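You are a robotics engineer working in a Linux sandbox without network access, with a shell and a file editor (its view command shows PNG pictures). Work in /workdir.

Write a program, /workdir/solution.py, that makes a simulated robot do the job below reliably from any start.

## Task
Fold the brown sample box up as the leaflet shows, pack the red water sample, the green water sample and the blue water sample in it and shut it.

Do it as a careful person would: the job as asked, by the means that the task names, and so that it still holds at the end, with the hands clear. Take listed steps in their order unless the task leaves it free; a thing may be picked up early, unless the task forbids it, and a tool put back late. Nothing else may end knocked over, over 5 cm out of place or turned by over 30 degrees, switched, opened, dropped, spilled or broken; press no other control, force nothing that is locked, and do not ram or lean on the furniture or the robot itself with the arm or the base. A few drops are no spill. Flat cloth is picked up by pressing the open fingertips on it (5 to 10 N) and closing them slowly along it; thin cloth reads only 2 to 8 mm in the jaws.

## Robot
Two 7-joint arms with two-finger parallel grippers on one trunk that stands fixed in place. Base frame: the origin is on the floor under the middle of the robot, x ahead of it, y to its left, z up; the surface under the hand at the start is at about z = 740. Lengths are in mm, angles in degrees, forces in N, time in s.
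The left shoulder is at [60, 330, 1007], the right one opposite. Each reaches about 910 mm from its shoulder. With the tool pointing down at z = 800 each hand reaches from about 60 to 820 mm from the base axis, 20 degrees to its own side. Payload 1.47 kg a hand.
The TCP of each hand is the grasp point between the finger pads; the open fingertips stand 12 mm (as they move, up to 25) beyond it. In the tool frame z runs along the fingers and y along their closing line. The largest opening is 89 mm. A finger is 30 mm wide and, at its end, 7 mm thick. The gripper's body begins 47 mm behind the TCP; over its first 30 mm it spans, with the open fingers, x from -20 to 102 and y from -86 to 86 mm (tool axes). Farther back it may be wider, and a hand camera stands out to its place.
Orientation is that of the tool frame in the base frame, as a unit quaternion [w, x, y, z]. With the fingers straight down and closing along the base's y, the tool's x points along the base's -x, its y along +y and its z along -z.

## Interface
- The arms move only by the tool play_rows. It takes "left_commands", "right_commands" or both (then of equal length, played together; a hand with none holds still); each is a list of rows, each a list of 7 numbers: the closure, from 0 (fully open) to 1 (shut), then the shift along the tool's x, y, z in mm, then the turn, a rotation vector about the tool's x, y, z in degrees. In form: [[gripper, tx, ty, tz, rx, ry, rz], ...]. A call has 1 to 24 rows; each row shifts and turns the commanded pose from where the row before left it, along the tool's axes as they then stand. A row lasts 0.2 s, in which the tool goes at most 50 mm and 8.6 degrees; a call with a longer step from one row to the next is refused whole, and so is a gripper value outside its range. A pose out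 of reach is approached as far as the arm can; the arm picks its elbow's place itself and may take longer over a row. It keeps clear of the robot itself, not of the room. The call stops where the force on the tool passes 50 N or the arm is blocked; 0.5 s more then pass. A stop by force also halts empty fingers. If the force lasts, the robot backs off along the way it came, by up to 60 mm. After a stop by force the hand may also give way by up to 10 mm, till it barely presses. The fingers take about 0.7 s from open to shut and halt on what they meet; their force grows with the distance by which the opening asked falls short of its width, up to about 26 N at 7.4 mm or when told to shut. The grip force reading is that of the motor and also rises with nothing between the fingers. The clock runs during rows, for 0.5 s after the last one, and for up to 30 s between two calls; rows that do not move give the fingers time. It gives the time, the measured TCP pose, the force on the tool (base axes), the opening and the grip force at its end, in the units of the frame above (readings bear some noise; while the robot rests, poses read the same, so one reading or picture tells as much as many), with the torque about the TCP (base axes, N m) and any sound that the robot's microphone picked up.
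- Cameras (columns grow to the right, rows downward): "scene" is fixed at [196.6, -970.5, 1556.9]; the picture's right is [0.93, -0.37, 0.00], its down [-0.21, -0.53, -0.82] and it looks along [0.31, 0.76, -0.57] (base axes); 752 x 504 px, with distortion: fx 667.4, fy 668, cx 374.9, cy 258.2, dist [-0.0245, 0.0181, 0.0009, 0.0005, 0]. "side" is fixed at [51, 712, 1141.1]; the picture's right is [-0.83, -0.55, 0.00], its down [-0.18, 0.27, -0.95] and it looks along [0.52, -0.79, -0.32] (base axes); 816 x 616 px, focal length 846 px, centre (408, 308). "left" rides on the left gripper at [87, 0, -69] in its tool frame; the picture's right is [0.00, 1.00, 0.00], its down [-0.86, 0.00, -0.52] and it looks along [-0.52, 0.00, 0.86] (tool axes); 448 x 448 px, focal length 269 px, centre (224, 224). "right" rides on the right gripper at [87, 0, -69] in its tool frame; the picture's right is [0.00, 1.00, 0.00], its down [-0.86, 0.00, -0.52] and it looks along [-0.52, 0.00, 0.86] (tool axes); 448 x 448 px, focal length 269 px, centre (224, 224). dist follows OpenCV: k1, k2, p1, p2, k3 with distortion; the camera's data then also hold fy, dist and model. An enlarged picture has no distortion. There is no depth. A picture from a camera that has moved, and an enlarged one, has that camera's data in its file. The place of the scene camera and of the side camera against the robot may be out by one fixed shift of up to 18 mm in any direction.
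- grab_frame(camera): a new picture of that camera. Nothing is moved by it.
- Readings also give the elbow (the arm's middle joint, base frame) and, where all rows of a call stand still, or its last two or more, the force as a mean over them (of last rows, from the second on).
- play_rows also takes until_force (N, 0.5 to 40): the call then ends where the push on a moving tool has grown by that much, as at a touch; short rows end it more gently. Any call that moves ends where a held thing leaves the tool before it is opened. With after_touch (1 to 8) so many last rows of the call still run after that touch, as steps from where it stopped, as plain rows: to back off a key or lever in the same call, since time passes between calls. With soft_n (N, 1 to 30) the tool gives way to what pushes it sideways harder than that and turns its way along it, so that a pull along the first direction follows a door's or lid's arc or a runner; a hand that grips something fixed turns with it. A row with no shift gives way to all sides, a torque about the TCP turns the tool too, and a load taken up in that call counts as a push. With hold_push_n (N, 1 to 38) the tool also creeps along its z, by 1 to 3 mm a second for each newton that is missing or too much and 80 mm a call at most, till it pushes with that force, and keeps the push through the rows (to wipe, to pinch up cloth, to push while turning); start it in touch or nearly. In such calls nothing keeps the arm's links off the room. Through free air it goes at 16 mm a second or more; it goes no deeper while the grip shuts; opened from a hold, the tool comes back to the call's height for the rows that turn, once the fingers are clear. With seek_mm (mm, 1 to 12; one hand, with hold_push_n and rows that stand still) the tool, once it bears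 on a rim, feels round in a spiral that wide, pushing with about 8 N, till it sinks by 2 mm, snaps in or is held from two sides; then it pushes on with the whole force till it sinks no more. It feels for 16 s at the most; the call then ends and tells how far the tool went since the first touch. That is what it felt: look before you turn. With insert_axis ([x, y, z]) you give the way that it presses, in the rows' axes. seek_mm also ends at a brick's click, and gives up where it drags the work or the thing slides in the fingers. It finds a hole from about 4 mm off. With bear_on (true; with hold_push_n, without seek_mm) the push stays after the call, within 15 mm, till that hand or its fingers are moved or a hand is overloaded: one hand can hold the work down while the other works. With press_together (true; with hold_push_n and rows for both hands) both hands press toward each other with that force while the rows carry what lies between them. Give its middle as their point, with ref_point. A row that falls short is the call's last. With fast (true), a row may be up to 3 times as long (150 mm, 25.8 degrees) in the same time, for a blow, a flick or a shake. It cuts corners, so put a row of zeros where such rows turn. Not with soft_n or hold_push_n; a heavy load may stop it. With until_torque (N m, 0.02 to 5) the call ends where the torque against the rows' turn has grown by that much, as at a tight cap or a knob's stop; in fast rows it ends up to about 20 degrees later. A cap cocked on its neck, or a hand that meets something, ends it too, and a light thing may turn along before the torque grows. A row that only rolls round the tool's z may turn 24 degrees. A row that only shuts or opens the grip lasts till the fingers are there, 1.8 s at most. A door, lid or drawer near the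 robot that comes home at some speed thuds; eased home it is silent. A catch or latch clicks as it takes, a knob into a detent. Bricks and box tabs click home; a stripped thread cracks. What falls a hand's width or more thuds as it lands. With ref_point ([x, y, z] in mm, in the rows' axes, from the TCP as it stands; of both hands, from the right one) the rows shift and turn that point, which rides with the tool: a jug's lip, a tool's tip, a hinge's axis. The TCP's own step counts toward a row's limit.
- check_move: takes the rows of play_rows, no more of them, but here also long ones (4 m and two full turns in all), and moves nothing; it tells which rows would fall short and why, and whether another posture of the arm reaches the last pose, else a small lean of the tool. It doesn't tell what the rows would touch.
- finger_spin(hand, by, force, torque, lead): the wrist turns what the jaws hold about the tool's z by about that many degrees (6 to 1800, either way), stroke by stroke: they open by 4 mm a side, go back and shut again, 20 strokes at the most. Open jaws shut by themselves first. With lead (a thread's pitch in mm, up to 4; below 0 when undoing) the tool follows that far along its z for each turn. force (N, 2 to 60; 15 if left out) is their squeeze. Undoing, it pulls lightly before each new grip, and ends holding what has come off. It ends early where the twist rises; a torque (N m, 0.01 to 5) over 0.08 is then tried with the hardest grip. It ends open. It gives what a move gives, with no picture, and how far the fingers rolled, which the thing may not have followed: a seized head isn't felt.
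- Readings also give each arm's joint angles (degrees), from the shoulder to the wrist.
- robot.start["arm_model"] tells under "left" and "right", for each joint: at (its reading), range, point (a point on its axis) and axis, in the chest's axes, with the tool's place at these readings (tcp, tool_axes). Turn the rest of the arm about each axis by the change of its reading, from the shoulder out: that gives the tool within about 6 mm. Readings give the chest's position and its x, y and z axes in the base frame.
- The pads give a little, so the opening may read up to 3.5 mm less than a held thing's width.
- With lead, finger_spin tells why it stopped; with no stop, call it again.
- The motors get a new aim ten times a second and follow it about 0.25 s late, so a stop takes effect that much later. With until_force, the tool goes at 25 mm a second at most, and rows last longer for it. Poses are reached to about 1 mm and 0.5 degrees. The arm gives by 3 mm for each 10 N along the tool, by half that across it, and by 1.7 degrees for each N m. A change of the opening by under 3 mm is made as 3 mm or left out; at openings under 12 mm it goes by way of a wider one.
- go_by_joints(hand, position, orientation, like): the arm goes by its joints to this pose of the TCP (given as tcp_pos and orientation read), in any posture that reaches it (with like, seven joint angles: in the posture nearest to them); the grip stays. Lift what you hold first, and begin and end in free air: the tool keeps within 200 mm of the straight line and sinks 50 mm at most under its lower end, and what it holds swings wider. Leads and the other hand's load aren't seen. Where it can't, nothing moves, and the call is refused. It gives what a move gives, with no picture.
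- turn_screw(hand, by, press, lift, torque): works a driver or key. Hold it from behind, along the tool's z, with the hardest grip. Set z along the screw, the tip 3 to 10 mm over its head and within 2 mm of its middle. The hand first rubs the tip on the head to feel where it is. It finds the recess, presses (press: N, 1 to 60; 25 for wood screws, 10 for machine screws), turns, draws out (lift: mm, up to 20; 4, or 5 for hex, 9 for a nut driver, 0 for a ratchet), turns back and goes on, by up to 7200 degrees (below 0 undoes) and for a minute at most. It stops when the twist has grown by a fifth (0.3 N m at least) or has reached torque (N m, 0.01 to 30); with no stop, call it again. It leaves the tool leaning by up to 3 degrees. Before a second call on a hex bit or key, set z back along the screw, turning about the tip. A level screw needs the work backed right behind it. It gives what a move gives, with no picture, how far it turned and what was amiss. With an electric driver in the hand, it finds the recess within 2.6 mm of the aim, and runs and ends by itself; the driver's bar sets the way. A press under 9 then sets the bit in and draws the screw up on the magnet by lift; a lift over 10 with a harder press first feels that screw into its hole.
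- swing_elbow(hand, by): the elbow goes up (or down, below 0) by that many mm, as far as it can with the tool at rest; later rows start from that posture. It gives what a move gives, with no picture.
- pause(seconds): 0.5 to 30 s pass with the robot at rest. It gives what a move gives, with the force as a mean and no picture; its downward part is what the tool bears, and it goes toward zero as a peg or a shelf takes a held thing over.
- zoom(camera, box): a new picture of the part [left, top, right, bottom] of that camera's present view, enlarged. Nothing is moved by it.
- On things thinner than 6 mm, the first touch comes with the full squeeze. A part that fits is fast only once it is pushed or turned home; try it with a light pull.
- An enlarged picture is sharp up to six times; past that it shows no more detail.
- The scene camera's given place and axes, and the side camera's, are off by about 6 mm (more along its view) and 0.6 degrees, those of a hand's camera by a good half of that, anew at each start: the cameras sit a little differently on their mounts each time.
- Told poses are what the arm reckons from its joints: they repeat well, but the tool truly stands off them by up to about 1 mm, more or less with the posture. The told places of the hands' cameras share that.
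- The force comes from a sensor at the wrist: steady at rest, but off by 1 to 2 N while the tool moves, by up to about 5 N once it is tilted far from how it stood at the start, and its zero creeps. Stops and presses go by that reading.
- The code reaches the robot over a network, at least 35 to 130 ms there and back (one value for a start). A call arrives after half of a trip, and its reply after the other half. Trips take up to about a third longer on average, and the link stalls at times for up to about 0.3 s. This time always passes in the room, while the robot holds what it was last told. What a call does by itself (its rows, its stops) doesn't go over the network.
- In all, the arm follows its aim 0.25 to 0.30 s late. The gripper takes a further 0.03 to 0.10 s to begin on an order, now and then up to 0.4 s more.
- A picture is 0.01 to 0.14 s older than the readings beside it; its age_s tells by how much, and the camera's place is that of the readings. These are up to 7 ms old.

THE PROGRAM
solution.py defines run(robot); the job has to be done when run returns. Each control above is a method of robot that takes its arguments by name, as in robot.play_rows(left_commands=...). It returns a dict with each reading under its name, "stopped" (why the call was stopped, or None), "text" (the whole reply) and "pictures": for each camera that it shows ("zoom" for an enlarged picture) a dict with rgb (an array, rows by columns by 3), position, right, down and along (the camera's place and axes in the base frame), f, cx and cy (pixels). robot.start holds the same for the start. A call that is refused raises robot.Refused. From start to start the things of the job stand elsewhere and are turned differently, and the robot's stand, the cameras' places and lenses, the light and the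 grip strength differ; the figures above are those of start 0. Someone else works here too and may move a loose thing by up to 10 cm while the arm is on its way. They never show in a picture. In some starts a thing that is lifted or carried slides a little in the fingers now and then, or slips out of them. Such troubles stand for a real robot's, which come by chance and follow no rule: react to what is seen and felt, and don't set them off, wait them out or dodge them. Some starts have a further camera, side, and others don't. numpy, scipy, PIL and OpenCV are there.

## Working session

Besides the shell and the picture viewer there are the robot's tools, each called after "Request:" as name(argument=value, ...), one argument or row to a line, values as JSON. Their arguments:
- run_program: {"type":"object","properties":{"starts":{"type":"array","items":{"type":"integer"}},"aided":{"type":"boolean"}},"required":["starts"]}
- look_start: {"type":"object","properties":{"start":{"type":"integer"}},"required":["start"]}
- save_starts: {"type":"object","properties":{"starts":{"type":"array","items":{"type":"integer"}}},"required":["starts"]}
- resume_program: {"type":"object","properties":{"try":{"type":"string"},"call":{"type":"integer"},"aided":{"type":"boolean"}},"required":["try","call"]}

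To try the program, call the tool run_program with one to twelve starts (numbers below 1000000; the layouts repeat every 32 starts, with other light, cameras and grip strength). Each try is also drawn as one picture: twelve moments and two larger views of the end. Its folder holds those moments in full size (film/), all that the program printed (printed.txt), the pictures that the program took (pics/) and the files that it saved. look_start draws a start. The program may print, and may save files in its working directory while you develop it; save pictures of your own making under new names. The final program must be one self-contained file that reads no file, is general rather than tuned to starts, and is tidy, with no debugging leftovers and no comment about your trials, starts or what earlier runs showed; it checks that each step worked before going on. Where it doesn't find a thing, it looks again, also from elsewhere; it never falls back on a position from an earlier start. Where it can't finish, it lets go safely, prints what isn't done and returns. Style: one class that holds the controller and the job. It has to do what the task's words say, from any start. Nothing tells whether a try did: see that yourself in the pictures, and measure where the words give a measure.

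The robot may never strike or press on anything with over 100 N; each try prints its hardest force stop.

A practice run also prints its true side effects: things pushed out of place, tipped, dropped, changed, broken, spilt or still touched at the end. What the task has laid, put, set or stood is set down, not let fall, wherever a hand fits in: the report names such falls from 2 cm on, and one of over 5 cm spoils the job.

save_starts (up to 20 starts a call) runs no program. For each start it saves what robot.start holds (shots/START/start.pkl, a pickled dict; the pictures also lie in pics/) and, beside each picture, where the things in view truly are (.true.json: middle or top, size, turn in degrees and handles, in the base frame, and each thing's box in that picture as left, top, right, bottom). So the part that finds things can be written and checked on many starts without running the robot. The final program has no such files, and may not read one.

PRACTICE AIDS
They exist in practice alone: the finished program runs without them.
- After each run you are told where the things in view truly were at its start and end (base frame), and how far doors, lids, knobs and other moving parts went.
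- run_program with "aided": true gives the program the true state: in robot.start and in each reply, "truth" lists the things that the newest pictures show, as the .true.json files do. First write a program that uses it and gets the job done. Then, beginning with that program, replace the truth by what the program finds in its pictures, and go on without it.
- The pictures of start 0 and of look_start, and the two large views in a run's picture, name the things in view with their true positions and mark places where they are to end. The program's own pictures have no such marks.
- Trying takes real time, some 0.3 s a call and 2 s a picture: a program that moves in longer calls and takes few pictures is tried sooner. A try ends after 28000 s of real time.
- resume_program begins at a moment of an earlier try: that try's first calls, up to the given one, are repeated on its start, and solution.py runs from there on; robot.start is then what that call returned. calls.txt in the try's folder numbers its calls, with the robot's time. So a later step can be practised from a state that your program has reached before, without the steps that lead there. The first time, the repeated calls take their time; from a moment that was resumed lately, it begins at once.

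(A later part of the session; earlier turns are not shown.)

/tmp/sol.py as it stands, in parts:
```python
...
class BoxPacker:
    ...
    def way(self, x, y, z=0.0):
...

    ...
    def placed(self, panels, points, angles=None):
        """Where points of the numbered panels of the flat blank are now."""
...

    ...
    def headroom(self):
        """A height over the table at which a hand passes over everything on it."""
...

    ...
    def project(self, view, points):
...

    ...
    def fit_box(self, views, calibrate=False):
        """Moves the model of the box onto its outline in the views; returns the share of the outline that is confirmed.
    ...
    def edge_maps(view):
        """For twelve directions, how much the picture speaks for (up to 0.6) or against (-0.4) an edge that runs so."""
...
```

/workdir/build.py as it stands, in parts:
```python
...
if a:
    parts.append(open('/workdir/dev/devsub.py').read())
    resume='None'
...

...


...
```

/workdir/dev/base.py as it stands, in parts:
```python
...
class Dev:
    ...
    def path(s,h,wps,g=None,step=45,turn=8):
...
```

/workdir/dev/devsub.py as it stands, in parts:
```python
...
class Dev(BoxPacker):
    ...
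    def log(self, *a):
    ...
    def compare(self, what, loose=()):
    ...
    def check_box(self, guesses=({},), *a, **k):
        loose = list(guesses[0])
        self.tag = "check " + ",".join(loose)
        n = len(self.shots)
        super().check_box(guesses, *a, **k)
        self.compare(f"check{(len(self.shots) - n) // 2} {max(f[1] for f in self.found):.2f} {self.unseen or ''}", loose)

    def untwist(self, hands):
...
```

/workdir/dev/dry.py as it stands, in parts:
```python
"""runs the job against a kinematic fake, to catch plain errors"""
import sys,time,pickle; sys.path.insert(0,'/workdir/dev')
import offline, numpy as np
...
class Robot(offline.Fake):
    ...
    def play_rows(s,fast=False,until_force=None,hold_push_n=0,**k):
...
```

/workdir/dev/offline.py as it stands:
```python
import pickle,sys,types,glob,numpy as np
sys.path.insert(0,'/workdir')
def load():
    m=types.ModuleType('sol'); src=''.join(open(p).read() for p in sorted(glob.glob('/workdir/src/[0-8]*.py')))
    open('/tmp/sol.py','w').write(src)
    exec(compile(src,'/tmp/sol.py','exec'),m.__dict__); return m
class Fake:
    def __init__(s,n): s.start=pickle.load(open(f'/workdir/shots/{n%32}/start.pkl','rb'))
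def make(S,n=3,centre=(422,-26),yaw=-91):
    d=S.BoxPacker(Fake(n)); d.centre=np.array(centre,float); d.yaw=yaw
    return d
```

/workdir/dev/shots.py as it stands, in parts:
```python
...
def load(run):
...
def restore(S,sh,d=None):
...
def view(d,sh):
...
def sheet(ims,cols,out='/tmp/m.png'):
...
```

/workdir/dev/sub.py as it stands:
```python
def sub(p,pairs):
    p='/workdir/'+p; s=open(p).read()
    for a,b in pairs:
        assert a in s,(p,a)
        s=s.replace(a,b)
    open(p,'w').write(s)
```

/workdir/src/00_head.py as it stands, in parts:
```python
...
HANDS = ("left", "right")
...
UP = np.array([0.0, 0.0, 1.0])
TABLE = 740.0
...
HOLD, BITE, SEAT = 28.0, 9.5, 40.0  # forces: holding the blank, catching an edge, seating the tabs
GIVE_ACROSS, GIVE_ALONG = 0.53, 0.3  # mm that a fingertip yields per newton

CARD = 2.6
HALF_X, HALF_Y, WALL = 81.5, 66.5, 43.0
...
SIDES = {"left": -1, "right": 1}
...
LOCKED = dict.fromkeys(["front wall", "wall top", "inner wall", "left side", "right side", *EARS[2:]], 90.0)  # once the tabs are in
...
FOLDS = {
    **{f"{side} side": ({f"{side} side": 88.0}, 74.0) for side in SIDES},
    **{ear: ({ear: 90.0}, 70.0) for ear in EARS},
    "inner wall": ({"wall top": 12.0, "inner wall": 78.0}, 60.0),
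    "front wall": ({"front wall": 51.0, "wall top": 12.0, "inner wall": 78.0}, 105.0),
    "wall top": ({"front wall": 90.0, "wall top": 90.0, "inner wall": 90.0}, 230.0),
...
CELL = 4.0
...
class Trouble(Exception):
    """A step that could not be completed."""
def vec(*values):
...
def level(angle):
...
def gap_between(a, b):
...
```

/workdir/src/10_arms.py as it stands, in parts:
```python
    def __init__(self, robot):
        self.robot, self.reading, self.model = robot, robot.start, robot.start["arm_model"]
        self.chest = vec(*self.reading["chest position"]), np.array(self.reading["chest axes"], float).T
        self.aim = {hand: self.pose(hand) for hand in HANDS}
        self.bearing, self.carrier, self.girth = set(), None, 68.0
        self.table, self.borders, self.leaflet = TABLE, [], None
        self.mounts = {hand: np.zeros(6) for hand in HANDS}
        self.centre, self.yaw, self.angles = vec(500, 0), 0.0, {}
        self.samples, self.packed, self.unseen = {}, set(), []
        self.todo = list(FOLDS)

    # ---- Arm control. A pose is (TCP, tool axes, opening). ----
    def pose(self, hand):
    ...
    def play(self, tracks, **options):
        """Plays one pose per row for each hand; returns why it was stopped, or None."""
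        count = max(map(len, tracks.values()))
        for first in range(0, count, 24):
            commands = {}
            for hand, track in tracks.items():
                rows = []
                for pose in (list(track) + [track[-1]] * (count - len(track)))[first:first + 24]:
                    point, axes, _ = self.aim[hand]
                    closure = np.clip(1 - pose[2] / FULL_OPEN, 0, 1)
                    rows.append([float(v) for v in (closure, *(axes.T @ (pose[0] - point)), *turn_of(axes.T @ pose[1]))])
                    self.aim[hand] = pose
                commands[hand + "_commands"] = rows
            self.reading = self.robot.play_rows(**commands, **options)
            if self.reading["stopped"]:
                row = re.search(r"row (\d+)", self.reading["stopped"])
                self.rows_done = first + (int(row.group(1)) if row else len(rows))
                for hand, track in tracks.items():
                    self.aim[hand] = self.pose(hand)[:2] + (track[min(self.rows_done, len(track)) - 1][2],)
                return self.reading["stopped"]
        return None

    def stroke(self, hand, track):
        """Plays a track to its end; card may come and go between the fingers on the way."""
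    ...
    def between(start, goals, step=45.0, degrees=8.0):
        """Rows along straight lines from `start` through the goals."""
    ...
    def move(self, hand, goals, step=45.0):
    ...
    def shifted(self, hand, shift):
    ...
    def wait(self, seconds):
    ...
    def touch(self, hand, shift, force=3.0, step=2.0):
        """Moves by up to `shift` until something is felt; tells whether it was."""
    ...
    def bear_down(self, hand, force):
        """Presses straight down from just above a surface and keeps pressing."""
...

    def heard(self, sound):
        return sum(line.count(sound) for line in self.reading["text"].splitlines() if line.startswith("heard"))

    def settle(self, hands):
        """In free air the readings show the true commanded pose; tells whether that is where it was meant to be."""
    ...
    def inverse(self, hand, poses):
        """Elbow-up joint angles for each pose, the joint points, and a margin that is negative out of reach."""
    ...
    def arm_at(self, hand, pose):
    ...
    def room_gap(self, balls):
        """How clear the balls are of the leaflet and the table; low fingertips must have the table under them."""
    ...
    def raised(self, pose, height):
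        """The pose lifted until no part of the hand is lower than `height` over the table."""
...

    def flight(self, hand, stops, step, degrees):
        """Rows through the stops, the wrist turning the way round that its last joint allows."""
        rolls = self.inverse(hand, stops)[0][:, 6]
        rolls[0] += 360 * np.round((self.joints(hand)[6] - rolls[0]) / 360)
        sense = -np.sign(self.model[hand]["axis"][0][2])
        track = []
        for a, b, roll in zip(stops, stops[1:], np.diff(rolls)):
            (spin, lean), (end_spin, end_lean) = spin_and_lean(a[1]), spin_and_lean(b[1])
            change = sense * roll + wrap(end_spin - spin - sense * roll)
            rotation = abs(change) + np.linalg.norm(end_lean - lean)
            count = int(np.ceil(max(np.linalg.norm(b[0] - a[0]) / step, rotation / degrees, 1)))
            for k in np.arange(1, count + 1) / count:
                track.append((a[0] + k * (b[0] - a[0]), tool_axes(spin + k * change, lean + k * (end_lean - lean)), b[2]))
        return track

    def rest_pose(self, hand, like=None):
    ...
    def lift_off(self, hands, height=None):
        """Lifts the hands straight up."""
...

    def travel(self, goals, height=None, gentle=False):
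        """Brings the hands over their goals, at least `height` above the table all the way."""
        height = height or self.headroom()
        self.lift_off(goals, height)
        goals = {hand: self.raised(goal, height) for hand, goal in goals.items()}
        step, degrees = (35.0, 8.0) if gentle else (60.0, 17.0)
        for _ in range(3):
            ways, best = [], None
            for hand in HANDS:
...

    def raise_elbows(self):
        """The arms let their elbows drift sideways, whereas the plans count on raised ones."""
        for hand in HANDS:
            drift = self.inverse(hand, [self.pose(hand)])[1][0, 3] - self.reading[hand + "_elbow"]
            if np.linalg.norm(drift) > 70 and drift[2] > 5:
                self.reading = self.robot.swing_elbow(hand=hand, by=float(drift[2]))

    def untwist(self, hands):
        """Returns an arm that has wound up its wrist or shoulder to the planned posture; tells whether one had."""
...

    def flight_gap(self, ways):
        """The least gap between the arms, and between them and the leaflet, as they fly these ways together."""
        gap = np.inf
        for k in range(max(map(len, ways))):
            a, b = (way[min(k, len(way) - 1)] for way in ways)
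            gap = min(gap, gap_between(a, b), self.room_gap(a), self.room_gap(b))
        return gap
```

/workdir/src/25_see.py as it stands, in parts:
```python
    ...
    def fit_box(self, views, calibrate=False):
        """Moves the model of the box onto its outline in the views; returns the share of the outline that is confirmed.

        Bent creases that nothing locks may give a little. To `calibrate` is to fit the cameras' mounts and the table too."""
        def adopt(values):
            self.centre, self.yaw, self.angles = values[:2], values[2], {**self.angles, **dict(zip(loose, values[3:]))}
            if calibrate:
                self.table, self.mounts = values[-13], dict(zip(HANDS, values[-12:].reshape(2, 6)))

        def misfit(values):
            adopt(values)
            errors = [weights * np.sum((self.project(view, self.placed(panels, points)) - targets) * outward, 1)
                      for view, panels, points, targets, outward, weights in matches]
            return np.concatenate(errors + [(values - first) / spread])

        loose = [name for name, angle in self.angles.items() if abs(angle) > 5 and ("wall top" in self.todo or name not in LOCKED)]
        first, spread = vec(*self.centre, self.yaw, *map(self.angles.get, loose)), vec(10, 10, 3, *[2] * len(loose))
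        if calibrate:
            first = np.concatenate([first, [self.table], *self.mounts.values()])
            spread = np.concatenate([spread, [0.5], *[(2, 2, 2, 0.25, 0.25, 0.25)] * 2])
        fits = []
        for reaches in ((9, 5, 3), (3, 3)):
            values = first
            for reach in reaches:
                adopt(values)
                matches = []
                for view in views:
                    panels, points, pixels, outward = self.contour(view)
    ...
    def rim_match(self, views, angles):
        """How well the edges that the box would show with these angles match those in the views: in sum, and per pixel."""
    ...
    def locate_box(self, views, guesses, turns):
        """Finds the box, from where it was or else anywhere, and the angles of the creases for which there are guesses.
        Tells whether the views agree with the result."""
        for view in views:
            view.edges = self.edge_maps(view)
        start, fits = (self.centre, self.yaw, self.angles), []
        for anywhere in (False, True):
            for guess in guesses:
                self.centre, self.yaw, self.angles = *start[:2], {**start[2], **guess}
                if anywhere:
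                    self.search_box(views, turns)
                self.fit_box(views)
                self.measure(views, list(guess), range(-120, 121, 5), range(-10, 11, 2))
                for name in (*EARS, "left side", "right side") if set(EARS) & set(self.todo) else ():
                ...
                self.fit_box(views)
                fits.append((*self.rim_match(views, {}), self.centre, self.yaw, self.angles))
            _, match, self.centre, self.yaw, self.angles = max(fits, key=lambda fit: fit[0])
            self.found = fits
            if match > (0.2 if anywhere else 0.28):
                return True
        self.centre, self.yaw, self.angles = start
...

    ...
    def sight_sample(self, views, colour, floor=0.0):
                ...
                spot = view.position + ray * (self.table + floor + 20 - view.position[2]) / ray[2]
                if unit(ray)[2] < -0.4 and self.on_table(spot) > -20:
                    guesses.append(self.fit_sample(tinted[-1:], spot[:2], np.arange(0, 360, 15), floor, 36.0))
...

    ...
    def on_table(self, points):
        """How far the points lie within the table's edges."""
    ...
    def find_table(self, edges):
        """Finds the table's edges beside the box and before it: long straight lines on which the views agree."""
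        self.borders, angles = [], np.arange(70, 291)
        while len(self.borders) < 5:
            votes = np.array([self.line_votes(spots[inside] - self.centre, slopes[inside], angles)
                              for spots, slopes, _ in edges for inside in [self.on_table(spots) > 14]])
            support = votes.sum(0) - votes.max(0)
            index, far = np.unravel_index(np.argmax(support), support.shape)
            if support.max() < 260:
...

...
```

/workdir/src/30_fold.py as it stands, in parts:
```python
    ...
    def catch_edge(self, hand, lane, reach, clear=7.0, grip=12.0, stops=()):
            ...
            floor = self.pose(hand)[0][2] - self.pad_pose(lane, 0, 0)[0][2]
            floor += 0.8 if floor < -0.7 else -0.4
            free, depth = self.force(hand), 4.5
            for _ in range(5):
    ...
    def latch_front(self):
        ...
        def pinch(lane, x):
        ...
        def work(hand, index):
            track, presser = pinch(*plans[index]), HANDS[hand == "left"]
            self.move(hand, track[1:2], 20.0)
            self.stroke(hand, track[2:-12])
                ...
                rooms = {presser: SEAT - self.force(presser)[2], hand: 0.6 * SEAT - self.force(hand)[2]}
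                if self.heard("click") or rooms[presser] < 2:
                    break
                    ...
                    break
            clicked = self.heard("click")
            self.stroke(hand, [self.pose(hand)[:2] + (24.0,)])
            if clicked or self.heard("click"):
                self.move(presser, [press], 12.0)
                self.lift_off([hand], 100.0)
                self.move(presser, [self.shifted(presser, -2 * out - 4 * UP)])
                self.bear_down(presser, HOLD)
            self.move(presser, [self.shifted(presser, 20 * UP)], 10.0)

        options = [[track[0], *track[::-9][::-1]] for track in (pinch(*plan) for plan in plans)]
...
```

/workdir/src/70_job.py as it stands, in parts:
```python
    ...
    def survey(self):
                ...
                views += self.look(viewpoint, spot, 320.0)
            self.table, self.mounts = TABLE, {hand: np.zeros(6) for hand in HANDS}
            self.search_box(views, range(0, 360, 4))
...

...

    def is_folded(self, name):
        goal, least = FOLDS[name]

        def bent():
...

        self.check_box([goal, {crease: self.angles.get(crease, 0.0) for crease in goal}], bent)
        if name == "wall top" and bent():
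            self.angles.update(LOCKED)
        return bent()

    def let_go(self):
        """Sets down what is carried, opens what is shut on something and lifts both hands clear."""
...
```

```bash
cd /workdir; mkdir -p old; cp -r src old/src_v5
cat > /tmp/e.py <<'E'
import sys; sys.path.insert(0,'/workdir/dev')
from sub import sub
sub('src/25_see.py',[
("To `calibrate` is to fit the cameras' mounts and the table too.","To `calibrate` is to fit the cameras' mounts too."),
("self.table, self.mounts = values[-13], dict(zip(HANDS, values[-12:].reshape(2, 6)))","self.mounts = dict(zip(HANDS, values[-12:].reshape(2, 6)))"),
("first = np.concatenate([first, [self.table], *self.mounts.values()])","first = np.concatenate([first, *self.mounts.values()])"),
("spread = np.concatenate([spread, [0.5], *[(2, 2, 2, 0.25, 0.25, 0.25)] * 2])","spread = np.concatenate([spread, *[(2, 2, 2, 0.25, 0.25, 0.25)] * 2])"),
("            self.found = fits\n",""),
("self.on_table(spot) > -20:","self.on_table(spot) > -80:"),
('''        """Finds the table's edges beside the box and before it: long straight lines on which the views agree."""
        self.borders, angles = [], np.arange(70, 291)
''','''        """Finds the table's edges beside the box and before it: long straight lines, beyond the samples, on which the views agree."""
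        self.borders, angles = [], np.arange(70, 291)
        least = [max([0.0] + [(centre - self.centre) @ level(angle)[:2] for centre, _ in self.samples.values()]) + 14 for angle in angles]
'''),
("            support = votes.sum(0) - votes.max(0)\n","            support = (votes.sum(0) - votes.max(0)) * np.less.outer(least, CELL * np.arange(votes.shape[2]))\n"),
])
sub('src/70_job.py',[("self.table, self.mounts = TABLE, {hand: np.zeros(6) for hand in HANDS}","self.mounts = {hand: np.zeros(6) for hand in HANDS}")])
sub('src/30_fold.py',[
('''            clicked = self.heard("click")
            self.stroke(hand, [self.pose(hand)[:2] + (24.0,)])
            if clicked or self.heard("click"):
                self.move(presser, [press], 12.0)
                self.lift_off([hand], 100.0)
                self.move(presser, [self.shifted(presser, -2 * out - 4 * UP)])
                self.bear_down(presser, HOLD)
            self.move(presser, [self.shifted(presser, 20 * UP)], 10.0)
''','''            self.stroke(hand, [self.pose(hand)[:2] + (24.0,)])
            self.wait(1.0)
            self.move(presser, [press], 12.0)
'''),
('''            floor += 0.8 if floor < -0.7 else -0.4
''','''            if abs(floor + crease[2] - self.table) > 2.5:
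                self.table = crease[2] + floor
            floor += 0.8 if floor < -0.7 else -0.4
'''),
])
sub('dev/devsub.py',[
('''        self.compare(f"check{(len(self.shots) - n) // 2} {max(f[1] for f in self.found):.2f} {self.unseen or ''}", loose)
''','''        self.compare(f"check{(len(self.shots) - n) // 2} {self.found:.2f} {self.unseen or ''}", loose)

    def locate_box(self, views, *a):
        r = super().locate_box(views, *a)
        self.found = self.rim_match(views, {})[1]
        if not r:
            self.log("## LOST", round(self.found, 2))
        return r

    def plan_flight(self, *a):
        r = super().plan_flight(*a)
        if r[0].min() < 10:
            self.log("## TIGHT", r[0][0].round(), r[0].min().round(), r[0][-1].round(), int((r[0] < 10).sum()), len(r[0]))
        return r
''')])
s=open('/workdir/src/10_arms.py').read()
a=s.index("    def travel(self"); b=s.index("    def raise_elbows")
s=s[:a]+'''    def plan_flight(self, goals, height):
        """The shortest roomy way, or else the roomiest: the room that the arms have at each row, and the hands' tracks."""
        ways, best = [], None
        for hand in HANDS:
            start, tracks = self.aim[hand], [[self.aim[hand]]]
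            if hand in goals:
                detour = vec(370, -250 * SIDES[hand], self.table + 230), *self.rest_pose(hand, goals[hand])[1:]
                routes = [[], [detour], [(detour[0], *start[1:]), detour]]
                tracks = [[start] + [self.raised(pose, height) for pose in self.flight(hand, [start, *route, goals[hand]])]
                          for route in routes]
            ways.append([])
            for track in tracks:
                balls = map(self.arm_balls, track, self.inverse(hand, track)[1])
                rows = [SimpleNamespace(pose=pose, balls=b, room=self.room_gap(b)) for pose, b in zip(track, balls)]
                ways[-1] += [rows[:1] * delay + rows for delay in ((0, 8, 20) if hand in goals else (0,))]
        for pair in sorted(itertools.product(*ways), key=lambda pair: max(map(len, pair))):
            pair = [way + way[-1:] * (max(map(len, pair)) - len(way)) for way in pair]
            gaps = vec(*(min(gap_between(a.balls, b.balls), a.room, b.room) for a, b in zip(*pair)))
            if best is None or gaps.min() > best[0].min() + 1:
                best = gaps, {hand: [row.pose for row in way] for hand, way in zip(HANDS, pair) if hand in goals}
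            if gaps.min() > ROOMY:
                break
        return best

    def draw_apart(self, hands, height):
        """Eases raised hands away from the other arm until all of them have room to rise and to fly."""
        for _ in range(8):
            poses = {hand: self.raised(self.aim[hand], height) if hand in hands else self.aim[hand] for hand in HANDS}
            balls = {hand: self.arm_at(hand, pose) for hand, pose in poses.items()}
            moves = [(gap_between(*balls.values()) + 2, None, None)]
            for hand, other in (HANDS, HANDS[::-1]):
                if hand in hands and poses[hand][0][2] < self.aim[hand][0][2] + 5:
                    for shift in 25 * vec(UP, *map(level, range(0, 360, 45))):
                        moved = self.arm_at(hand, self.shifted(hand, shift))
                        moves.append((min(gap_between(moved, balls[other]), self.room_gap(moved)), hand, shift))
            _, hand, shift = max(moves, key=lambda move: move[0])
            if hand is None or moves[0][0] > 2 * ROOMY:
                break
            self.touch(hand, shift, 12.0, 10.0)
            self.settle([hand])
        self.lift_off(hands, height)

    def travel(self, goals, height=None, gentle=False):
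        """Brings the hands over their goals, at least `height` above the table all the way; where room is tight they feel their way."""
        height = height or self.headroom()
        goals = {hand: self.raised(goal, height) for hand, goal in goals.items()}
        for _ in range(3):
            self.lift_off(goals, height)
            gaps, tracks = self.plan_flight(goals, height)
            if gaps.min() < min(ROOMY, gaps[-1] - 3):
                self.draw_apart(goals, height)
                gaps, tracks = self.plan_flight(goals, height)
            for tight, rows in itertools.groupby(range(1, len(gaps)), lambda k: gaps[k - 1:k + 2].min() < ROOMY):
                rows = list(rows)
                if tight or gentle:
                    stop = self.play({hand: self.between(self.aim[hand], [track[k] for k in rows], degrees=8.3) for hand, track in tracks.items()},
                                     **{"until_force": 12.0} if tight else {})
                else:
                    stop = self.play({hand: [track[k] for k in rows[::-2][::-1]] for hand, track in tracks.items()}, fast=True)
                if stop:
                    raise Trouble(stop)
            if self.settle(goals):
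                return
            if not self.untwist(goals):
                self.raise_elbows()
        self.girth += 8.0
        raise Trouble("a hand does not get to its place")

'''+s[b:]
a=s.index("    def flight_gap(")
s=s[:a].rstrip('\n')+'\n'
s=s.replace("def flight(self, hand, stops, step, degrees):","def flight(self, hand, stops):").replace("np.linalg.norm(b[0] - a[0]) / step, rotation / degrees, 1)))\n            for k in np.arange(1, count + 1) / count:\n                track.append((a[0]","np.linalg.norm(b[0] - a[0]) / 32.0, rotation / 8.2, 1)))\n            for k in np.arange(1, count + 1) / count:\n                track.append((a[0]")
open('/workdir/src/10_arms.py','w').write(s)
sub('src/00_head.py',[("GIVE_ACROSS, GIVE_ALONG = 0.53, 0.3  # mm that a fingertip yields per newton\n","GIVE_ACROSS, GIVE_ALONG = 0.53, 0.3  # mm that a fingertip yields per newton\nROOMY = 10.0  # the gap between the arms from which on they may move at speed\n")])
E
python3 /tmp/e.py; grep -n "32.0" src/10_arms.py; cat dev/v7.py; cat dev/dry.py; sed -n '/####.*back wall/,/####.*the lid/p' runs/057_start49/log.txt | grep "##" | cut -c1-200
```

```text
266:            count = int(np.ceil(max(np.linalg.norm(b[0] - a[0]) / 32.0, rotation / 8.2, 1)))
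import sys; sys.path.insert(0,'/workdir/dev')
from v2 import *
run=sys.argv[1]; sh,st=load(run); ims=[]
for call in map(int,sys.argv[2:]):
    i=max(k for k,s in enumerate(sh) if s['call']<=call and s['hand']=='right'); a,b=sh[i-1],sh[i]
    d=restore(S,a); V=[view(d,x) for x in (a,b)]
    for v in V: v.edges=d.edge_maps(v)
    true={k:b['truth'][k]['now'] for k in SH if k in b['truth']}
    print(call,a['tag'],'start err',(d.centre-b['place'][0]).round(1),round(S.wrap(d.yaw-b['place'][1]),1),{SH[k]:round(x) for k,x in d.angles.items()})
    if a['tag'].endswith('flap'): d.angles['flap']=54
    print(' at start',d.rim_match(V,{}),d.agreement(V))
    r=d.fit_box(V); print(' fit',(d.centre-b['place'][0]).round(1),round(S.wrap(d.yaw-b['place'][1]),1),r,d.rim_match(V,{}))
    for v in V:
        im=cv2.resize(v.rgb[...,::-1],None,fx=3,fy=3,interpolation=cv2.INTER_CUBIC); p,q,px,o=d.contour(v)
        for x in px: cv2.circle(im,tuple(int(t) for t in (x+0.5)*3),1,(0,255,0),-1)
        c=((px.mean(0))*3).astype(int); c=np.clip(c,300,1044); ims.append(im[c[1]-300:c[1]+300,c[0]-300:c[0]+300])
    d.centre,d.yaw=b['place']; d.angles=true; print(' true',d.rim_match(V,{}),d.agreement(V))
    r=d.fit_box(V); print(' fit from true',(d.centre-b['place'][0]).round(1),round(S.wrap(d.yaw-b['place'][1]),1),r,d.rim_match(V,{}))
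sheet(ims,2)
"""runs the job against a kinematic fake, to catch plain errors"""
import sys,time,pickle; sys.path.insert(0,'/workdir/dev')
import offline, numpy as np
from scipy.spatial.transform import Rotation as R
S=offline.load(); SC=pickle.load(open('/workdir/dev/scenes.pkl','rb'))
class Robot(offline.Fake):
    class Refused(Exception): pass
    def init(s,d): s.d=d; s.p={h:list(d.pose(h)) for h in S.HANDS}; s.t=0; s.f={h:0 for h in S.HANDS}; s.n=0; s.worst=99
    def reply(s,stop=None):
        r={'stopped':stop,'text':'heard: click','time_s':s.t}; s.n+=1
        for h,(p,a,w) in s.p.items():
            j,pp,m=s.d.inverse(h,[(p,a,w)]); s.worst=min(s.worst,m[0])
            if m[0]<0: print('   out of reach',h,p.round(),m.round(),s.d.todo[:1])
            r.update({h+'_tcp_pos':p,h+'_orientation':np.roll(R.from_matrix(a).as_quat(),1),h+'_grip_width':w+5*(15<w<22 or 66<w<68),h+'_ft_force':[0,0,s.f[h]],h+'_joint angles':j[0],h+'_gripper_force':0,h+'_elbow':pp[0,3]})
        return r
    def swing_elbow(s,**k): return s.reply()
    def pause(s,seconds): s.t+=seconds; return s.reply()
    def play_rows(s,fast=False,until_force=None,hold_push_n=0,**k):
        for h in S.HANDS:
            rows=k.get(h+'_commands')
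            if rows:
                assert len(rows)<=24; s.f[h]=hold_push_n; n=len(rows)
                for g,*r in rows:
                    assert np.linalg.norm(r[:3])<=50*(1+2*fast) and np.linalg.norm(r[3:])<=8.6*(1+2*fast),r
                    p,a,_=s.p[h]; s.p[h]=[p+a@r[:3],a@S.turn(r[3:]),(1-g)*S.FULL_OPEN]
        s.t+=0.5+0.2*n
        return s.reply('stopped in row 1' if until_force and n<7 else None)
class Dry(S.BoxPacker):
    def survey(s): s.look(1,(500,-30))
    def view(s,h): return None
    def is_packed(s,c): return s.in_slot(c)
    def fit_box(s,*a,**k): return 1
    def note_samples(s,*a): return []
    def check_box(s,*a,**k): s.look(0)
    def is_folded(s,n): s.check_box(); s.angles={**s.angles,**S.FOLDS[n][0],**(S.LOCKED if n=='wall top' else {})}; return True
    def sight_sample(s,v,c,*a): return s.samples[c]
    def catch_edge(s,h,lane,*a,**k): return lane
    def carry(s,c,pl,*a):
        r=super().carry(c,pl,*a); out.append(f"{'park' if a else 'pack'}{c[0]}{'' if r else 'FAIL'}"+(str(s.samples[c][0].round()) if a else '')); return r
    def drag(s,p): super().drag(p); out.append(f"DRAG@{13-len(s.todo)+2}{p[-1].round()}")
    def bear_down(s,h,f): super().bear_down(h,f)
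    def fold(s,n): super().fold(n); M.append(round(s.ease(0)))
for n in map(int,sys.argv[1:]):
    r=Robot(n); d=Dry(r); r.init(d); d.__dict__.update(SC[n]); t=time.time(); out=[]; M=[]; d.run(); print(n,' '.join(out).replace('. ',',').replace('.]',']').replace('[ ','[').replace('  ',''),'minM',min(M,default=0),'cpu',round(time.time()-t),flush=True)
[406 739s] ####  fold the back wall
[411 743s] ## agreement 0.74 1.0 -0.3
[411 743s] ## hover at [485.2 -11.8] 152.8  err [ 0.6 -0.5] 0.0  true Ls=89 Rs=89 Lf=90 Rf=90 Lb=90 Rb=90 A=89 B=80 C=99 Lw=96 Rw=94 F=56
[412 745s] ## pair 14 right 0 left 0
[430 784s] ## check1 0.37  at [485.4 -11.6] 152.3 D=66 L=0 err [-0.2 -0.3] -0.5  true Ls=89 Rs=89 Lf=90 Rf=90 Lb=90 Rb=90 A=89 B=79 C=100 D=49 L=23 Lw=90 Rw=94 F=56
[430 784s] ####  fold the lid
```

```bash
cd /workdir; cat dev/v5.py; cat dev/v2.py | head -20; cat > /tmp/a.py <<'E'
import sys; sys.path.insert(0,'/workdir/dev')
from shots import *
S=offline.load()
sh,st=load('057_start49')
i=max(k for k,s in enumerate(sh) if s['call']<=430 and s['hand']=='right'); a,b=sh[i-1],sh[i]
d=restore(S,a); V=[view(d,x) for x in (a,b)]
for v in V: v.edges=d.edge_maps(v)
ims=[]
print(d.angles,d.centre,d.yaw,b['place'])
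for g in ({'back wall':49,'lid':23},{'back wall':66,'lid':0}):
    d=restore(S,a); d.angles={**d.angles,**g}; print(g,d.rim_match(V,{})); print(d.fit_box(V),d.rim_match(V,{}),d.centre,d.yaw,{k:round(x) for k,x in d.angles.items()})
    for v in V:
        im=cv2.resize(v.rgb[...,::-1],None,fx=3,fy=3,interpolation=cv2.INTER_CUBIC); px=d.project(v,d.placed(S.RIM_PANEL,S.RIM_POINT))
        for x in px: cv2.circle(im,tuple(int(t) for t in (x+0.5)*3),1,(0,255,0),-1)
        c=((px.mean(0))*3).astype(int); c=np.clip(c,300,1044); ims.append(im[c[1]-300:c[1]+300,c[0]-300:c[0]+300])
sheet(ims,2)
E
OMP_NUM_THREADS=1 python3 /tmp/a.py
```

```text
"""Replays the vision of a run in order, carrying the measured angles along (hover fits too)."""
import sys,time; sys.path.insert(0,'/workdir/dev')
from v2 import *
for run in sys.argv[1:]:
    sh,st=load(run); angles={}; i=0; H=[]; C=[]; lastplace=None
    while i<len(sh):
        a=sh[i]; pair=i+1<len(sh) and a['hand']=='left' and sh[i+1]['hand']=='right' and sh[i+1]['call']==a['call']+1
        b=sh[i+1] if pair else a; i+=2 if pair else 1
        if not b['place'] or not a['tag'].startswith(('check','hover')): continue
        true={k:b['truth'][k]['now'] for k in SH if k in b['truth']}
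        d=restore(S,a); V=[view(d,x) for x in ([a,b] if pair else [a])]
        if not d.todo: continue
        name=d.todo[0]; goal=S.FOLDS[name][0]; d.angles=dict(angles)
        if 'wall top' not in d.todo: d.angles.update(S.LOCKED)
        t=time.time()
        if a['tag'].startswith('hover'):
            if lastplace is not None: d.centre,d.yaw=d.centre+lastplace[0],d.yaw+lastplace[1]
            ok=d.fit_box(V); guesses=[{}]; info=f"share {ok:.2f} n{len(V)}"; ok=ok>0.5
        else:
            guesses=[goal,{k:angles.get(k,0.0) for k in goal}] if a['tag'][6:] else [{}]
            ok=d.locate_box(V,guesses,range(-60,61,4)); info=[(round(f[0]),round(float(f[1]),2)) for f in d.found]
        t=time.time()-t; angles=d.angles
        e=d.centre-b['place'][0]; ey=S.wrap(d.yaw-b['place'][1])
        (H if a['tag'].startswith('hover') else C).append((np.linalg.norm(e),abs(ey),t))
        keys=list(guesses[0])+[k for k in ('left side','right side',*S.EARS) if set(S.EARS)&set(d.todo) and k not in guesses[0]]
        errs={k:d.angles.get(k,0)-true.get(k,0) for k in keys}
        sm=sum(errs[k] for k in guesses[0])
        bad=not ok or np.linalg.norm(e)>2.2 or abs(ey)>1.0 or abs(sm)>12 or any(abs(x)>(9 if k not in('wall top','inner wall') else 25) for k,x in errs.items())
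        if bad: print(run,b['call'],a['tag'][:5],name,ok,f"e {np.linalg.norm(e):.1f} {ey:.1f}",' '.join(f"{SH[k]}={d.angles.get(k,0):.0f}/{true.get(k,0):.0f}" for k in keys if abs(errs[k])>6 or k in guesses[0]),info,flush=True)
    print(run,'hover',np.mean(H,0).round(2),'check',np.mean(C,0).round(2),flush=True)
import sys,time; sys.path.insert(0,'/workdir/dev')
from shots import *
S=offline.load()
SH={'left side':'Ls','right side':'Rs','left front ear':'Lf','right front ear':'Rf','left back ear':'Lb','right back ear':'Rb','front wall':'A','wall top':'B','inner wall':'C','back wall':'D','lid':'L','left wing':'Lw','right wing':'Rw','flap':'F'}
def checks(run):
    sh,st=load(run)
    for a,b in zip(sh,sh[1:]):
        if a['tag'].startswith('check') and a['hand']=='left' and b['hand']=='right' and b['call']==a['call']+1 and b['place']:
            yield a,b,{k:b['truth'][k]['now'] for k in SH if k in b['truth']}
if __name__=='__main__':
  for run in sys.argv[1:]:
    for a,b,true in checks(run):
        loose=[x for x in a['tag'][6:].split(',') if x]
        if not loose: continue
        d=restore(S,a); V=[view(d,a),view(d,b)]; d.centre,d.yaw=b['place']; d.angles=dict(true); d.fit_box(V)
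        t=time.time()
        for v in V: v.edges=d.edge_maps(v)
        t1=time.time()
        k=loose[0]; A=np.arange(-40,141,3.0); sc=np.array([d.rim_match(V,{k:x}) for x in A]); i=sc.argmax()
        far=np.abs(A-true[k])>15
{'left side': 90.0, 'left back ear': np.float64(103.38085241348526), 'right back ear': np.float64(92.9733075270164), 'left front ear': 90.0, 'right front ear': 90.0, 'right side': 90.0, 'wall top': 90.0, 'inner wall': 90.0, 'front wall': 90.0, 'left wing': np.float64(98.65082851457113), 'right wing': np.float64(95.16586959141655), 'flap': np.float64(50.03662150630858)} [485.85984677 -12.05822876] 152.75010883411497 (array([485.62855643, -11.30032617]), 152.84123381678197)
{'back wall': 49, 'lid': 23} (np.float64(669.6555862290666), np.float64(0.3710770516340309))
0.8063470429974089 (np.float64(633.6951189904331), np.float64(0.3683131766332308)) [485.6435938  -12.00307176] 152.35898869049805 {'left side': 90, 'left back ear': 104, 'right back ear': 93, 'left front ear': 90, 'right front ear': 90, 'right side': 90, 'wall top': 90, 'inner wall': 90, 'front wall': 90, 'left wing': 93, 'right wing': 95, 'flap': 60, 'back wall': 50, 'lid': 22}
{'back wall': 66, 'lid': 0} (np.float64(605.9881602145533), np.float64(0.3182758617679396))
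0.7202126845987025 (np.float64(663.4313766282569), np.float64(0.3555539577202595)) [485.37580588 -11.83537065] 152.3276279294541 {'left side': 90, 'left back ear': 103, 'right back ear': 93, 'left front ear': 90, 'right front ear': 90, 'right side': 90, 'wall top': 90, 'inner wall': 90, 'front wall': 90, 'left wing': 101, 'right wing': 95, 'flap': 61, 'back wall': 66, 'lid': 0}
```

View /tmp/m.png

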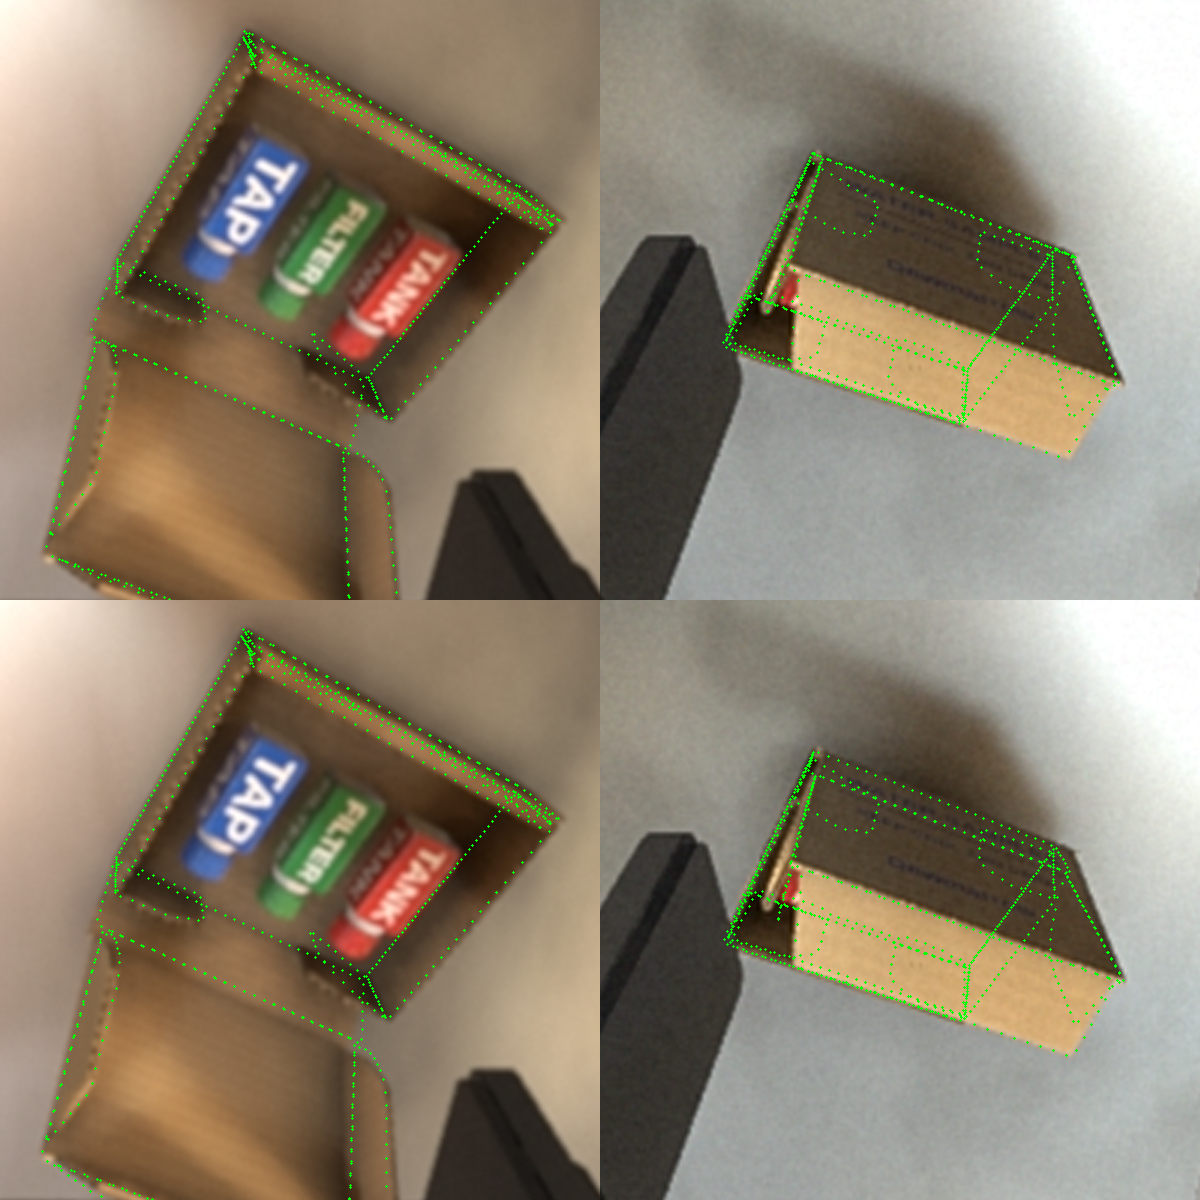

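```bash
cd /workdir; cat > /tmp/e.py <<'E'
import sys; sys.path.insert(0,'/workdir/dev')
from sub import sub
sub('src/25_see.py',[
('''                fits.append((*self.rim_match(views, {}), self.centre, self.yaw, self.angles))
''','''                total, match = self.rim_match(views, {})
                surprise = sum(min(abs(self.angles[name] - angle), 25) for name, angle in guess.items())
                fits.append((total - 2.5 * surprise, match, self.centre, self.yaw, self.angles))
''')])
sub('dev/v5.py',[("info=[(round(f[0]),round(float(f[1]),2)) for f in d.found]","info=round(float(d.rim_match(V,{})[1]),2)"),
("d=restore(S,a); V=","d=restore(S,a); d.table=740.0; V=")])
E
python3 /tmp/e.py; export OMP_NUM_THREADS=1; (timeout 560 python3 dev/v5.py 057_start49 057_start32 057_start45 057_start46 057_start48 > /tmp/o1.txt 2>&1 &  timeout 560 python3 dev/v5.py 057_start51 057_start52 057_start53 057_start36 057_start50 > /tmp/o2.txt 2>&1; wait); cat /tmp/o1.txt /tmp/o2.txt | cut -c1-150
```

```text
057_start49 61 hover right side True e 2.2 -0.3  share 0.73 n2
057_start49 90 hover left back ear True e 2.2 0.1 Lf=-24/-31 share 0.81 n2
057_start49 104 hover right back ear True e 2.5 0.3 Ls=76/84 Lb=99/91 share 0.70 n2
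057_start49 115 check right back ear True e 1.2 -0.4 Rb=92/91 Lb=100/91 0.34
057_start49 118 hover left front ear True e 3.1 0.4 Lb=100/91 share 0.60 n2
057_start49 129 check left front ear True e 0.8 -0.4 Lf=92/92 Lb=102/91 0.34
057_start49 132 hover right front ear True e 2.7 0.1 Lb=102/91 share 0.64 n2
057_start49 271 check wall top True e 0.6 -0.3 A=95/89 B=90/80 C=100/99 0.32
057_start49 315 hover right wing True e 3.2 -0.4  share 0.69 n2
057_start49 339 hover flap True e 3.6 -0.4  share 0.84 n2
057_start49 hover [1.99 0.21 0.2 ] check [0.8  0.28 1.47]
057_start32 141 check right front ear True e 0.9 -0.3 Rf=90/91 Rb=102/92 Lf=103/93 0.34
057_start32 186 check front wall True e 1.0 -0.3 A=45/50 B=29/3 C=71/87 0.33
057_start32 229 check wall top True e 1.0 -0.2 A=51/52 B=21/32 C=81/88 0.34
057_start32 438 hover lid True e 2.2 -0.3  share 0.63 n2
057_start32 hover [1.03 0.25 0.2 ] check [1.09 0.29 1.76]
057_start45 77 hover right side False e 3.6 0.3  share 0.46 n1
057_start45 452 check lid True e 5.4 0.9 D=96/87 L=87/95 0.37
057_start45 hover [1.17 0.29 0.16] check [1.22 0.32 1.34]
057_start46 65 hover right side False e 2.2 0.6  share 0.41 n1
057_start46 145 hover right front ear False e 0.9 -0.4  share 0.49 n2
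057_start46 hover [0.99 0.33 0.15] check [0.6  0.3  1.21]
057_start48 115 hover right front ear True e 2.3 -0.3  share 0.89 n2
057_start48 288 hover back wall True e 2.6 -2.2  share 0.51 n1
057_start48 hover [1.44 0.33 0.14] check [0.59 0.19 1.28]
057_start51 71 hover right side True e 2.2 0.0  share 0.66 n1
057_start51 271 check wall top True e 0.9 0.1 A=94/89 B=80/79 C=73/100 0.33
057_start51 hover [1.22 0.19 0.2 ] check [0.86 0.17 1.5 ]
057_start52 53 hover right side True e 3.5 0.1  share 0.61 n1
057_start52 92 hover left back ear True e 2.8 0.4  share 0.62 n2
057_start52 106 hover right back ear True e 3.2 0.1 Lf=-25/-33 share 0.52 n2
057_start52 140 hover right front ear True e 2.3 0.2  share 0.54 n2
057_start52 294 hover flap True e 2.3 0.0  share 0.61 n2
057_start52 hover [1.93 0.23 0.16] check [0.96 0.27 1.31]
057_start53 55 hover right side False e 1.7 -0.1  share 0.50 n1
057_start53 93 hover left back ear True e 3.0 -0.2 Rb=-18/-27 share 0.80 n2
057_start53 188 check inner wall True e 1.1 0.4 B=84/3 C=0/85 0.35
057_start53 217 check front wall True e 1.6 0.3 A=45/50 B=35/3 C=62/86 0.36
057_start53 hover [1.29 0.18 0.15] check [1.2  0.2  1.31]
057_start36 25 hover left side True e 5.1 -0.3  share 0.57 n2
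057_start36 81 hover right side False e 2.3 0.0  share 0.37 n1
057_start36 95 hover right side False e 7.4 -0.5 Ls=94/87 Lb=-24/-13 share 0.46 n2
057_start36 140 hover left back ear True e 6.1 0.3 Ls=65/87 share 0.60 n2
057_start36 157 hover right back ear True e 4.2 -1.2 Ls=60/80 share 0.63 n2
057_start36 172 hover left front ear True e 5.8 -0.0  share 0.58 n1
057_start36 184 hover left front ear False e 3.2 1.2 Ls=78/87 share 0.49 n2
057_start36 198 hover right front ear False e 4.0 0.1  share 0.37 n2
057_start36 212 hover inner wall False e 3.5 -0.4  share 0.43 n2
057_start36 234 hover front wall False e 2.9 0.2  share 0.46 n2
057_start36 258 hover front wall False e 2.9 -0.4  share 0.49 n2
057_start36 278 hover front wall False e 2.9 -0.3  share 0.45 n2
057_start36 301 hover wall top True e 3.0 -0.4  share 0.60 n2
057_start36 340 check wall top True e 1.4 -0.5 A=92/89 B=80/79 C=82/100 0.35
057_start36 349 hover left wing False e 0.3 0.4  share 0.40 n2
057_start36 421 hover flap False e 2.9 -0.2  share 0.34 n2
057_start36 448 check flap True e 2.8 0.3 F=1/0 0.33
057_start36 451 check flap True e 2.4 0.0 F=4/0 0.35
057_start36 455 hover flap True e 2.9 -0.1  share 0.62 n2
057_start36 539 hover back wall True e 3.5 -0.5  share 0.54 n2
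057_start36 593 hover lid True e 3.5 -0.7  share 0.72 n2
057_start36 618 check lid True e 2.2 0.5 D=50/51 L=45/46 0.32
057_start36 632 check lid True e 2.3 -0.2  0.36
057_start36 636 hover lid True e 2.3 -0.6  share 0.65 n2
057_start36 660 check lid True e 2.4 0.3 D=54/51 L=46/50 0.38
057_start36 663 check lid True e 2.3 0.1 D=53/51 L=48/50 0.34
057_start36 671 hover lid True e 3.6 -0.3  share 0.68 n2
057_start36 696 check lid True e 2.3 -0.1 D=51/52 L=50/51 0.33
057_start36 hover [3.19 0.42 0.16] check [1.39 0.19 1.66]
057_start50 hover [0.96 0.12 0.16] check [0.79 0.2  1.33]
```

```bash
cd /workdir; for r in runs/05[2457]_*; do echo -n "$(basename $r): "; grep -E "SOUND" $r/log.txt | sed -E 's/.*heard: //' | tr '\n' ';'; grep -c "####.*left wing" $r/log.txt; done; export OMP_NUM_THREADS=1; (timeout 500 python3 dev/dry.py 13 4 0 22 > /tmp/o1.txt 2>&1 &  timeout 500 python3 dev/dry.py 19 17 25 31 > /tmp/o2.txt 2>&1; wait); cat /tmp/o1.txt /tmp/o2.txt | cut -c1-200
```

```text
052_start1: 0
052_start2: click, click;1
052_start3: click, click;1
052_start5: click, click;1
052_start6: 0
052_start8: click, click;1
054_start1: 0
054_start10: 0
054_start11: click, click;1
054_start6: click, click;1
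054_start9: click, click;1
055_start1: click, click;1
055_start10: click, click;1
055_start12: click, click;1
055_start13: click, click;0
055_start14: 0
055_start15: click, click;1
055_start4: 0
055_start7: click, click;1
057_start32: click, click;1
057_start36: click, click;1
057_start45: click, click;1
057_start46: click, click;1
057_start48: click, click;1
057_start49: click, click;1
057_start50: 0
057_start51: click, click;1
057_start52: click, click;1
057_start53: click, click;1
The box is folded, packed and shut.
13 parkr[540,-360] parkg[580,120] DRAG@2[410,-120, -90] DRAG@13[410,-120,-120] packr packg packb minM 10 cpu 61
The box is folded, packed and shut.
4 parkb[700,300] parkr[760,200] parkg[780,400] DRAG@2[560,60,-210] DRAG@11[620, -60,-330] packr packg packb minM 6 cpu 34
The box is folded, packed and shut.
0 DRAG@2[500,-30, 60] packr packg packb minM 8 cpu 17
The box is folded, packed and shut.
22 parkr[700,-240] parkg[600,-340] DRAG@2[470, 0,-180] packr packg packb minM 8 cpu 17
The box is folded, packed and shut.
19 parkg[620,180] parkr[540,-360] DRAG@2[470, 0,-180] packr packg packb minM 8 cpu 25
The box is folded, packed and shut.
17 parkr[320,160] DRAG@2[470,-30,150] packr packg packb minM 8 cpu 25
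The box is folded, packed and shut.
25 parkg[580,-340] parkb[600,220] DRAG@2[470, 0,-180] packr packg packb minM 8 cpu 60
The box is folded, packed and shut.
31 parkr[480,320] parkb[600,340] DRAG@2[530,90,-210] DRAG@11[620,60,-210] packr packgFAIL parkg[480,260] packg packb minM 10 cpu 44
```

```bash
cd /workdir; cat > /tmp/e.py <<'E'
import sys; sys.path.insert(0,'/workdir/dev')
from sub import sub
sub('src/30_fold.py',[
('''            self.stroke(hand, [self.pose(hand)[:2] + (24.0,)])
            self.wait(1.0)
            self.move(presser, [press], 12.0)
''','''            self.stroke(hand, [self.pose(hand)[:2] + (24.0,)] * 5)
            self.move(presser, [press], 12.0)
            self.tab_presses += 1
'''),
('if self.heard("click") or rooms[presser] < 2:','if self.clicked or rooms[presser] < 2:'),
('''            track, presser = pinch(*plans[index]), HANDS[hand == "left"]
''','''            track, presser, self.clicked = pinch(*plans[index]), HANDS[hand == "left"], False
'''),
])
sub('src/10_arms.py',[
('''            self.reading = self.robot.play_rows(**commands, **options)
''','''            self.reading = self.robot.play_rows(**commands, **options)
            self.clicked |= bool(re.search(r"^heard.*click", self.reading["text"], re.MULTILINE))
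'''),
('''    def heard(self, sound):
        return sum(line.count(sound) for line in self.reading["text"].splitlines() if line.startswith("heard"))

''',''),
])
sub('src/00_head.py',[("        self.todo = list(FOLDS)\n","        self.todo, self.clicked, self.tab_presses = list(FOLDS), False, 0\n")])
sub('src/70_job.py',[('''        if name == "wall top" and bent():
            self.angles.update(LOCKED)
''','''        if name == "wall top" and bent():
            if not self.clicked and self.tab_presses < 2:
                return False
            self.angles.update(LOCKED)
'''),
('''    def is_folded(self, name):
''','''    def is_folded(self, name):
        """Looks whether a step is done. A front wall that stands, although its tabs did not click, is pressed once more."""
''')])
E
python3 /tmp/e.py; OMP_NUM_THREADS=1 timeout 500 python3 dev/dry.py 0 ; python3 build.py dev
```

```text
Traceback (most recent call last):
  File "/tmp/e.py", line 26, in <module>
    sub('src/00_head.py',[("        self.todo = list(FOLDS)\n","        self.todo, self.clicked, self.tab_presses = list(FOLDS), False, 0\n")])
    ~~~^^^^^^^^^^^^^^^^^^^^^^^^^^^^^^^^^^^^^^^^^^^^^^^^^^^^^^^^^^^^^^^^^^^^^^^^^^^^^^^^^^^^^^^^^^^^^^^^^^^^^^^^^^^^^^^^^^^^^^^^^^^^^^^^^^^^^^^^
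  File "/workdir/dev/sub.py", line 4, in sub
    assert a in s,(p,a)
           ^^^^^^
AssertionError: ('/workdir/src/00_head.py', '        self.todo = list(FOLDS)\n')
Traceback (most recent call last):
  File "/workdir/dev/dry.py", line 44, in <module>
    r=Robot(n); d=Dry(r); r.init(d); d.__dict__.update(SC[n]); t=time.time(); out=[]; M=[]; d.run(); print(n,' '.join(out).replace('. ',',').replace('.]',']').replace('[ ','[').replace('  ',''),'minM',min(M,default=0),'cpu',round(time.time()-t),flush=True)
                                                                                            ~~~~~^^
  File "/tmp/sol.py", line 1754, in run
    self.do_job()
    ~~~~~~~~~~~^^
  File "/tmp/sol.py", line 1732, in do_job
    self.survey()
    ~~~~~~~~~~~^^
  File "/workdir/dev/dry.py", line 29, in survey
    def survey(s): s.look(1,(500,-30))
                   ~~~~~~^^^^^^^^^^^^^
  File "/tmp/sol.py", line 1596, in look
    self.travel(goals)
    ~~~~~~~~~~~^^^^^^^
  File "/tmp/sol.py", line 574, in travel
    stop = self.play({hand: [track[k] for k in rows[::-2][::-1]] for hand, track in tracks.items()}, fast=True)
  File "/tmp/sol.py", line 268, in play
    self.clicked |= bool(re.search(r"^heard.*click", self.reading["text"], re.MULTILINE))
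    ^^^^^^^^^^^^
AttributeError: 'Dry' object has no attribute 'clicked'
```

```bash
cd /workdir; cat > /tmp/e.py <<'E'
import sys; sys.path.insert(0,'/workdir/dev')
from sub import sub
sub('src/10_arms.py',[("        self.todo = list(FOLDS)\n","        self.todo, self.clicked, self.tab_presses = list(FOLDS), False, 0\n")])
sub('src/70_job.py',[('''        if name == "wall top" and bent():
            self.angles.update(LOCKED)
''','''        if name == "wall top" and bent():
            if not self.clicked and self.tab_presses < 2:
                return False
            self.angles.update(LOCKED)
'''),
('''    def is_folded(self, name):
''','''    def is_folded(self, name):
        """Looks whether a step is done. A front wall that stands, although its tabs did not click, is pressed once more."""
''')])
E
python3 /tmp/e.py; OMP_NUM_THREADS=1 timeout 500 python3 dev/dry.py 0 ; python3 build.py dev
```

```text
The box is folded, packed and shut.
0 DRAG@2[500,-30, 60] packr packg packb minM 8 cpu 17
```

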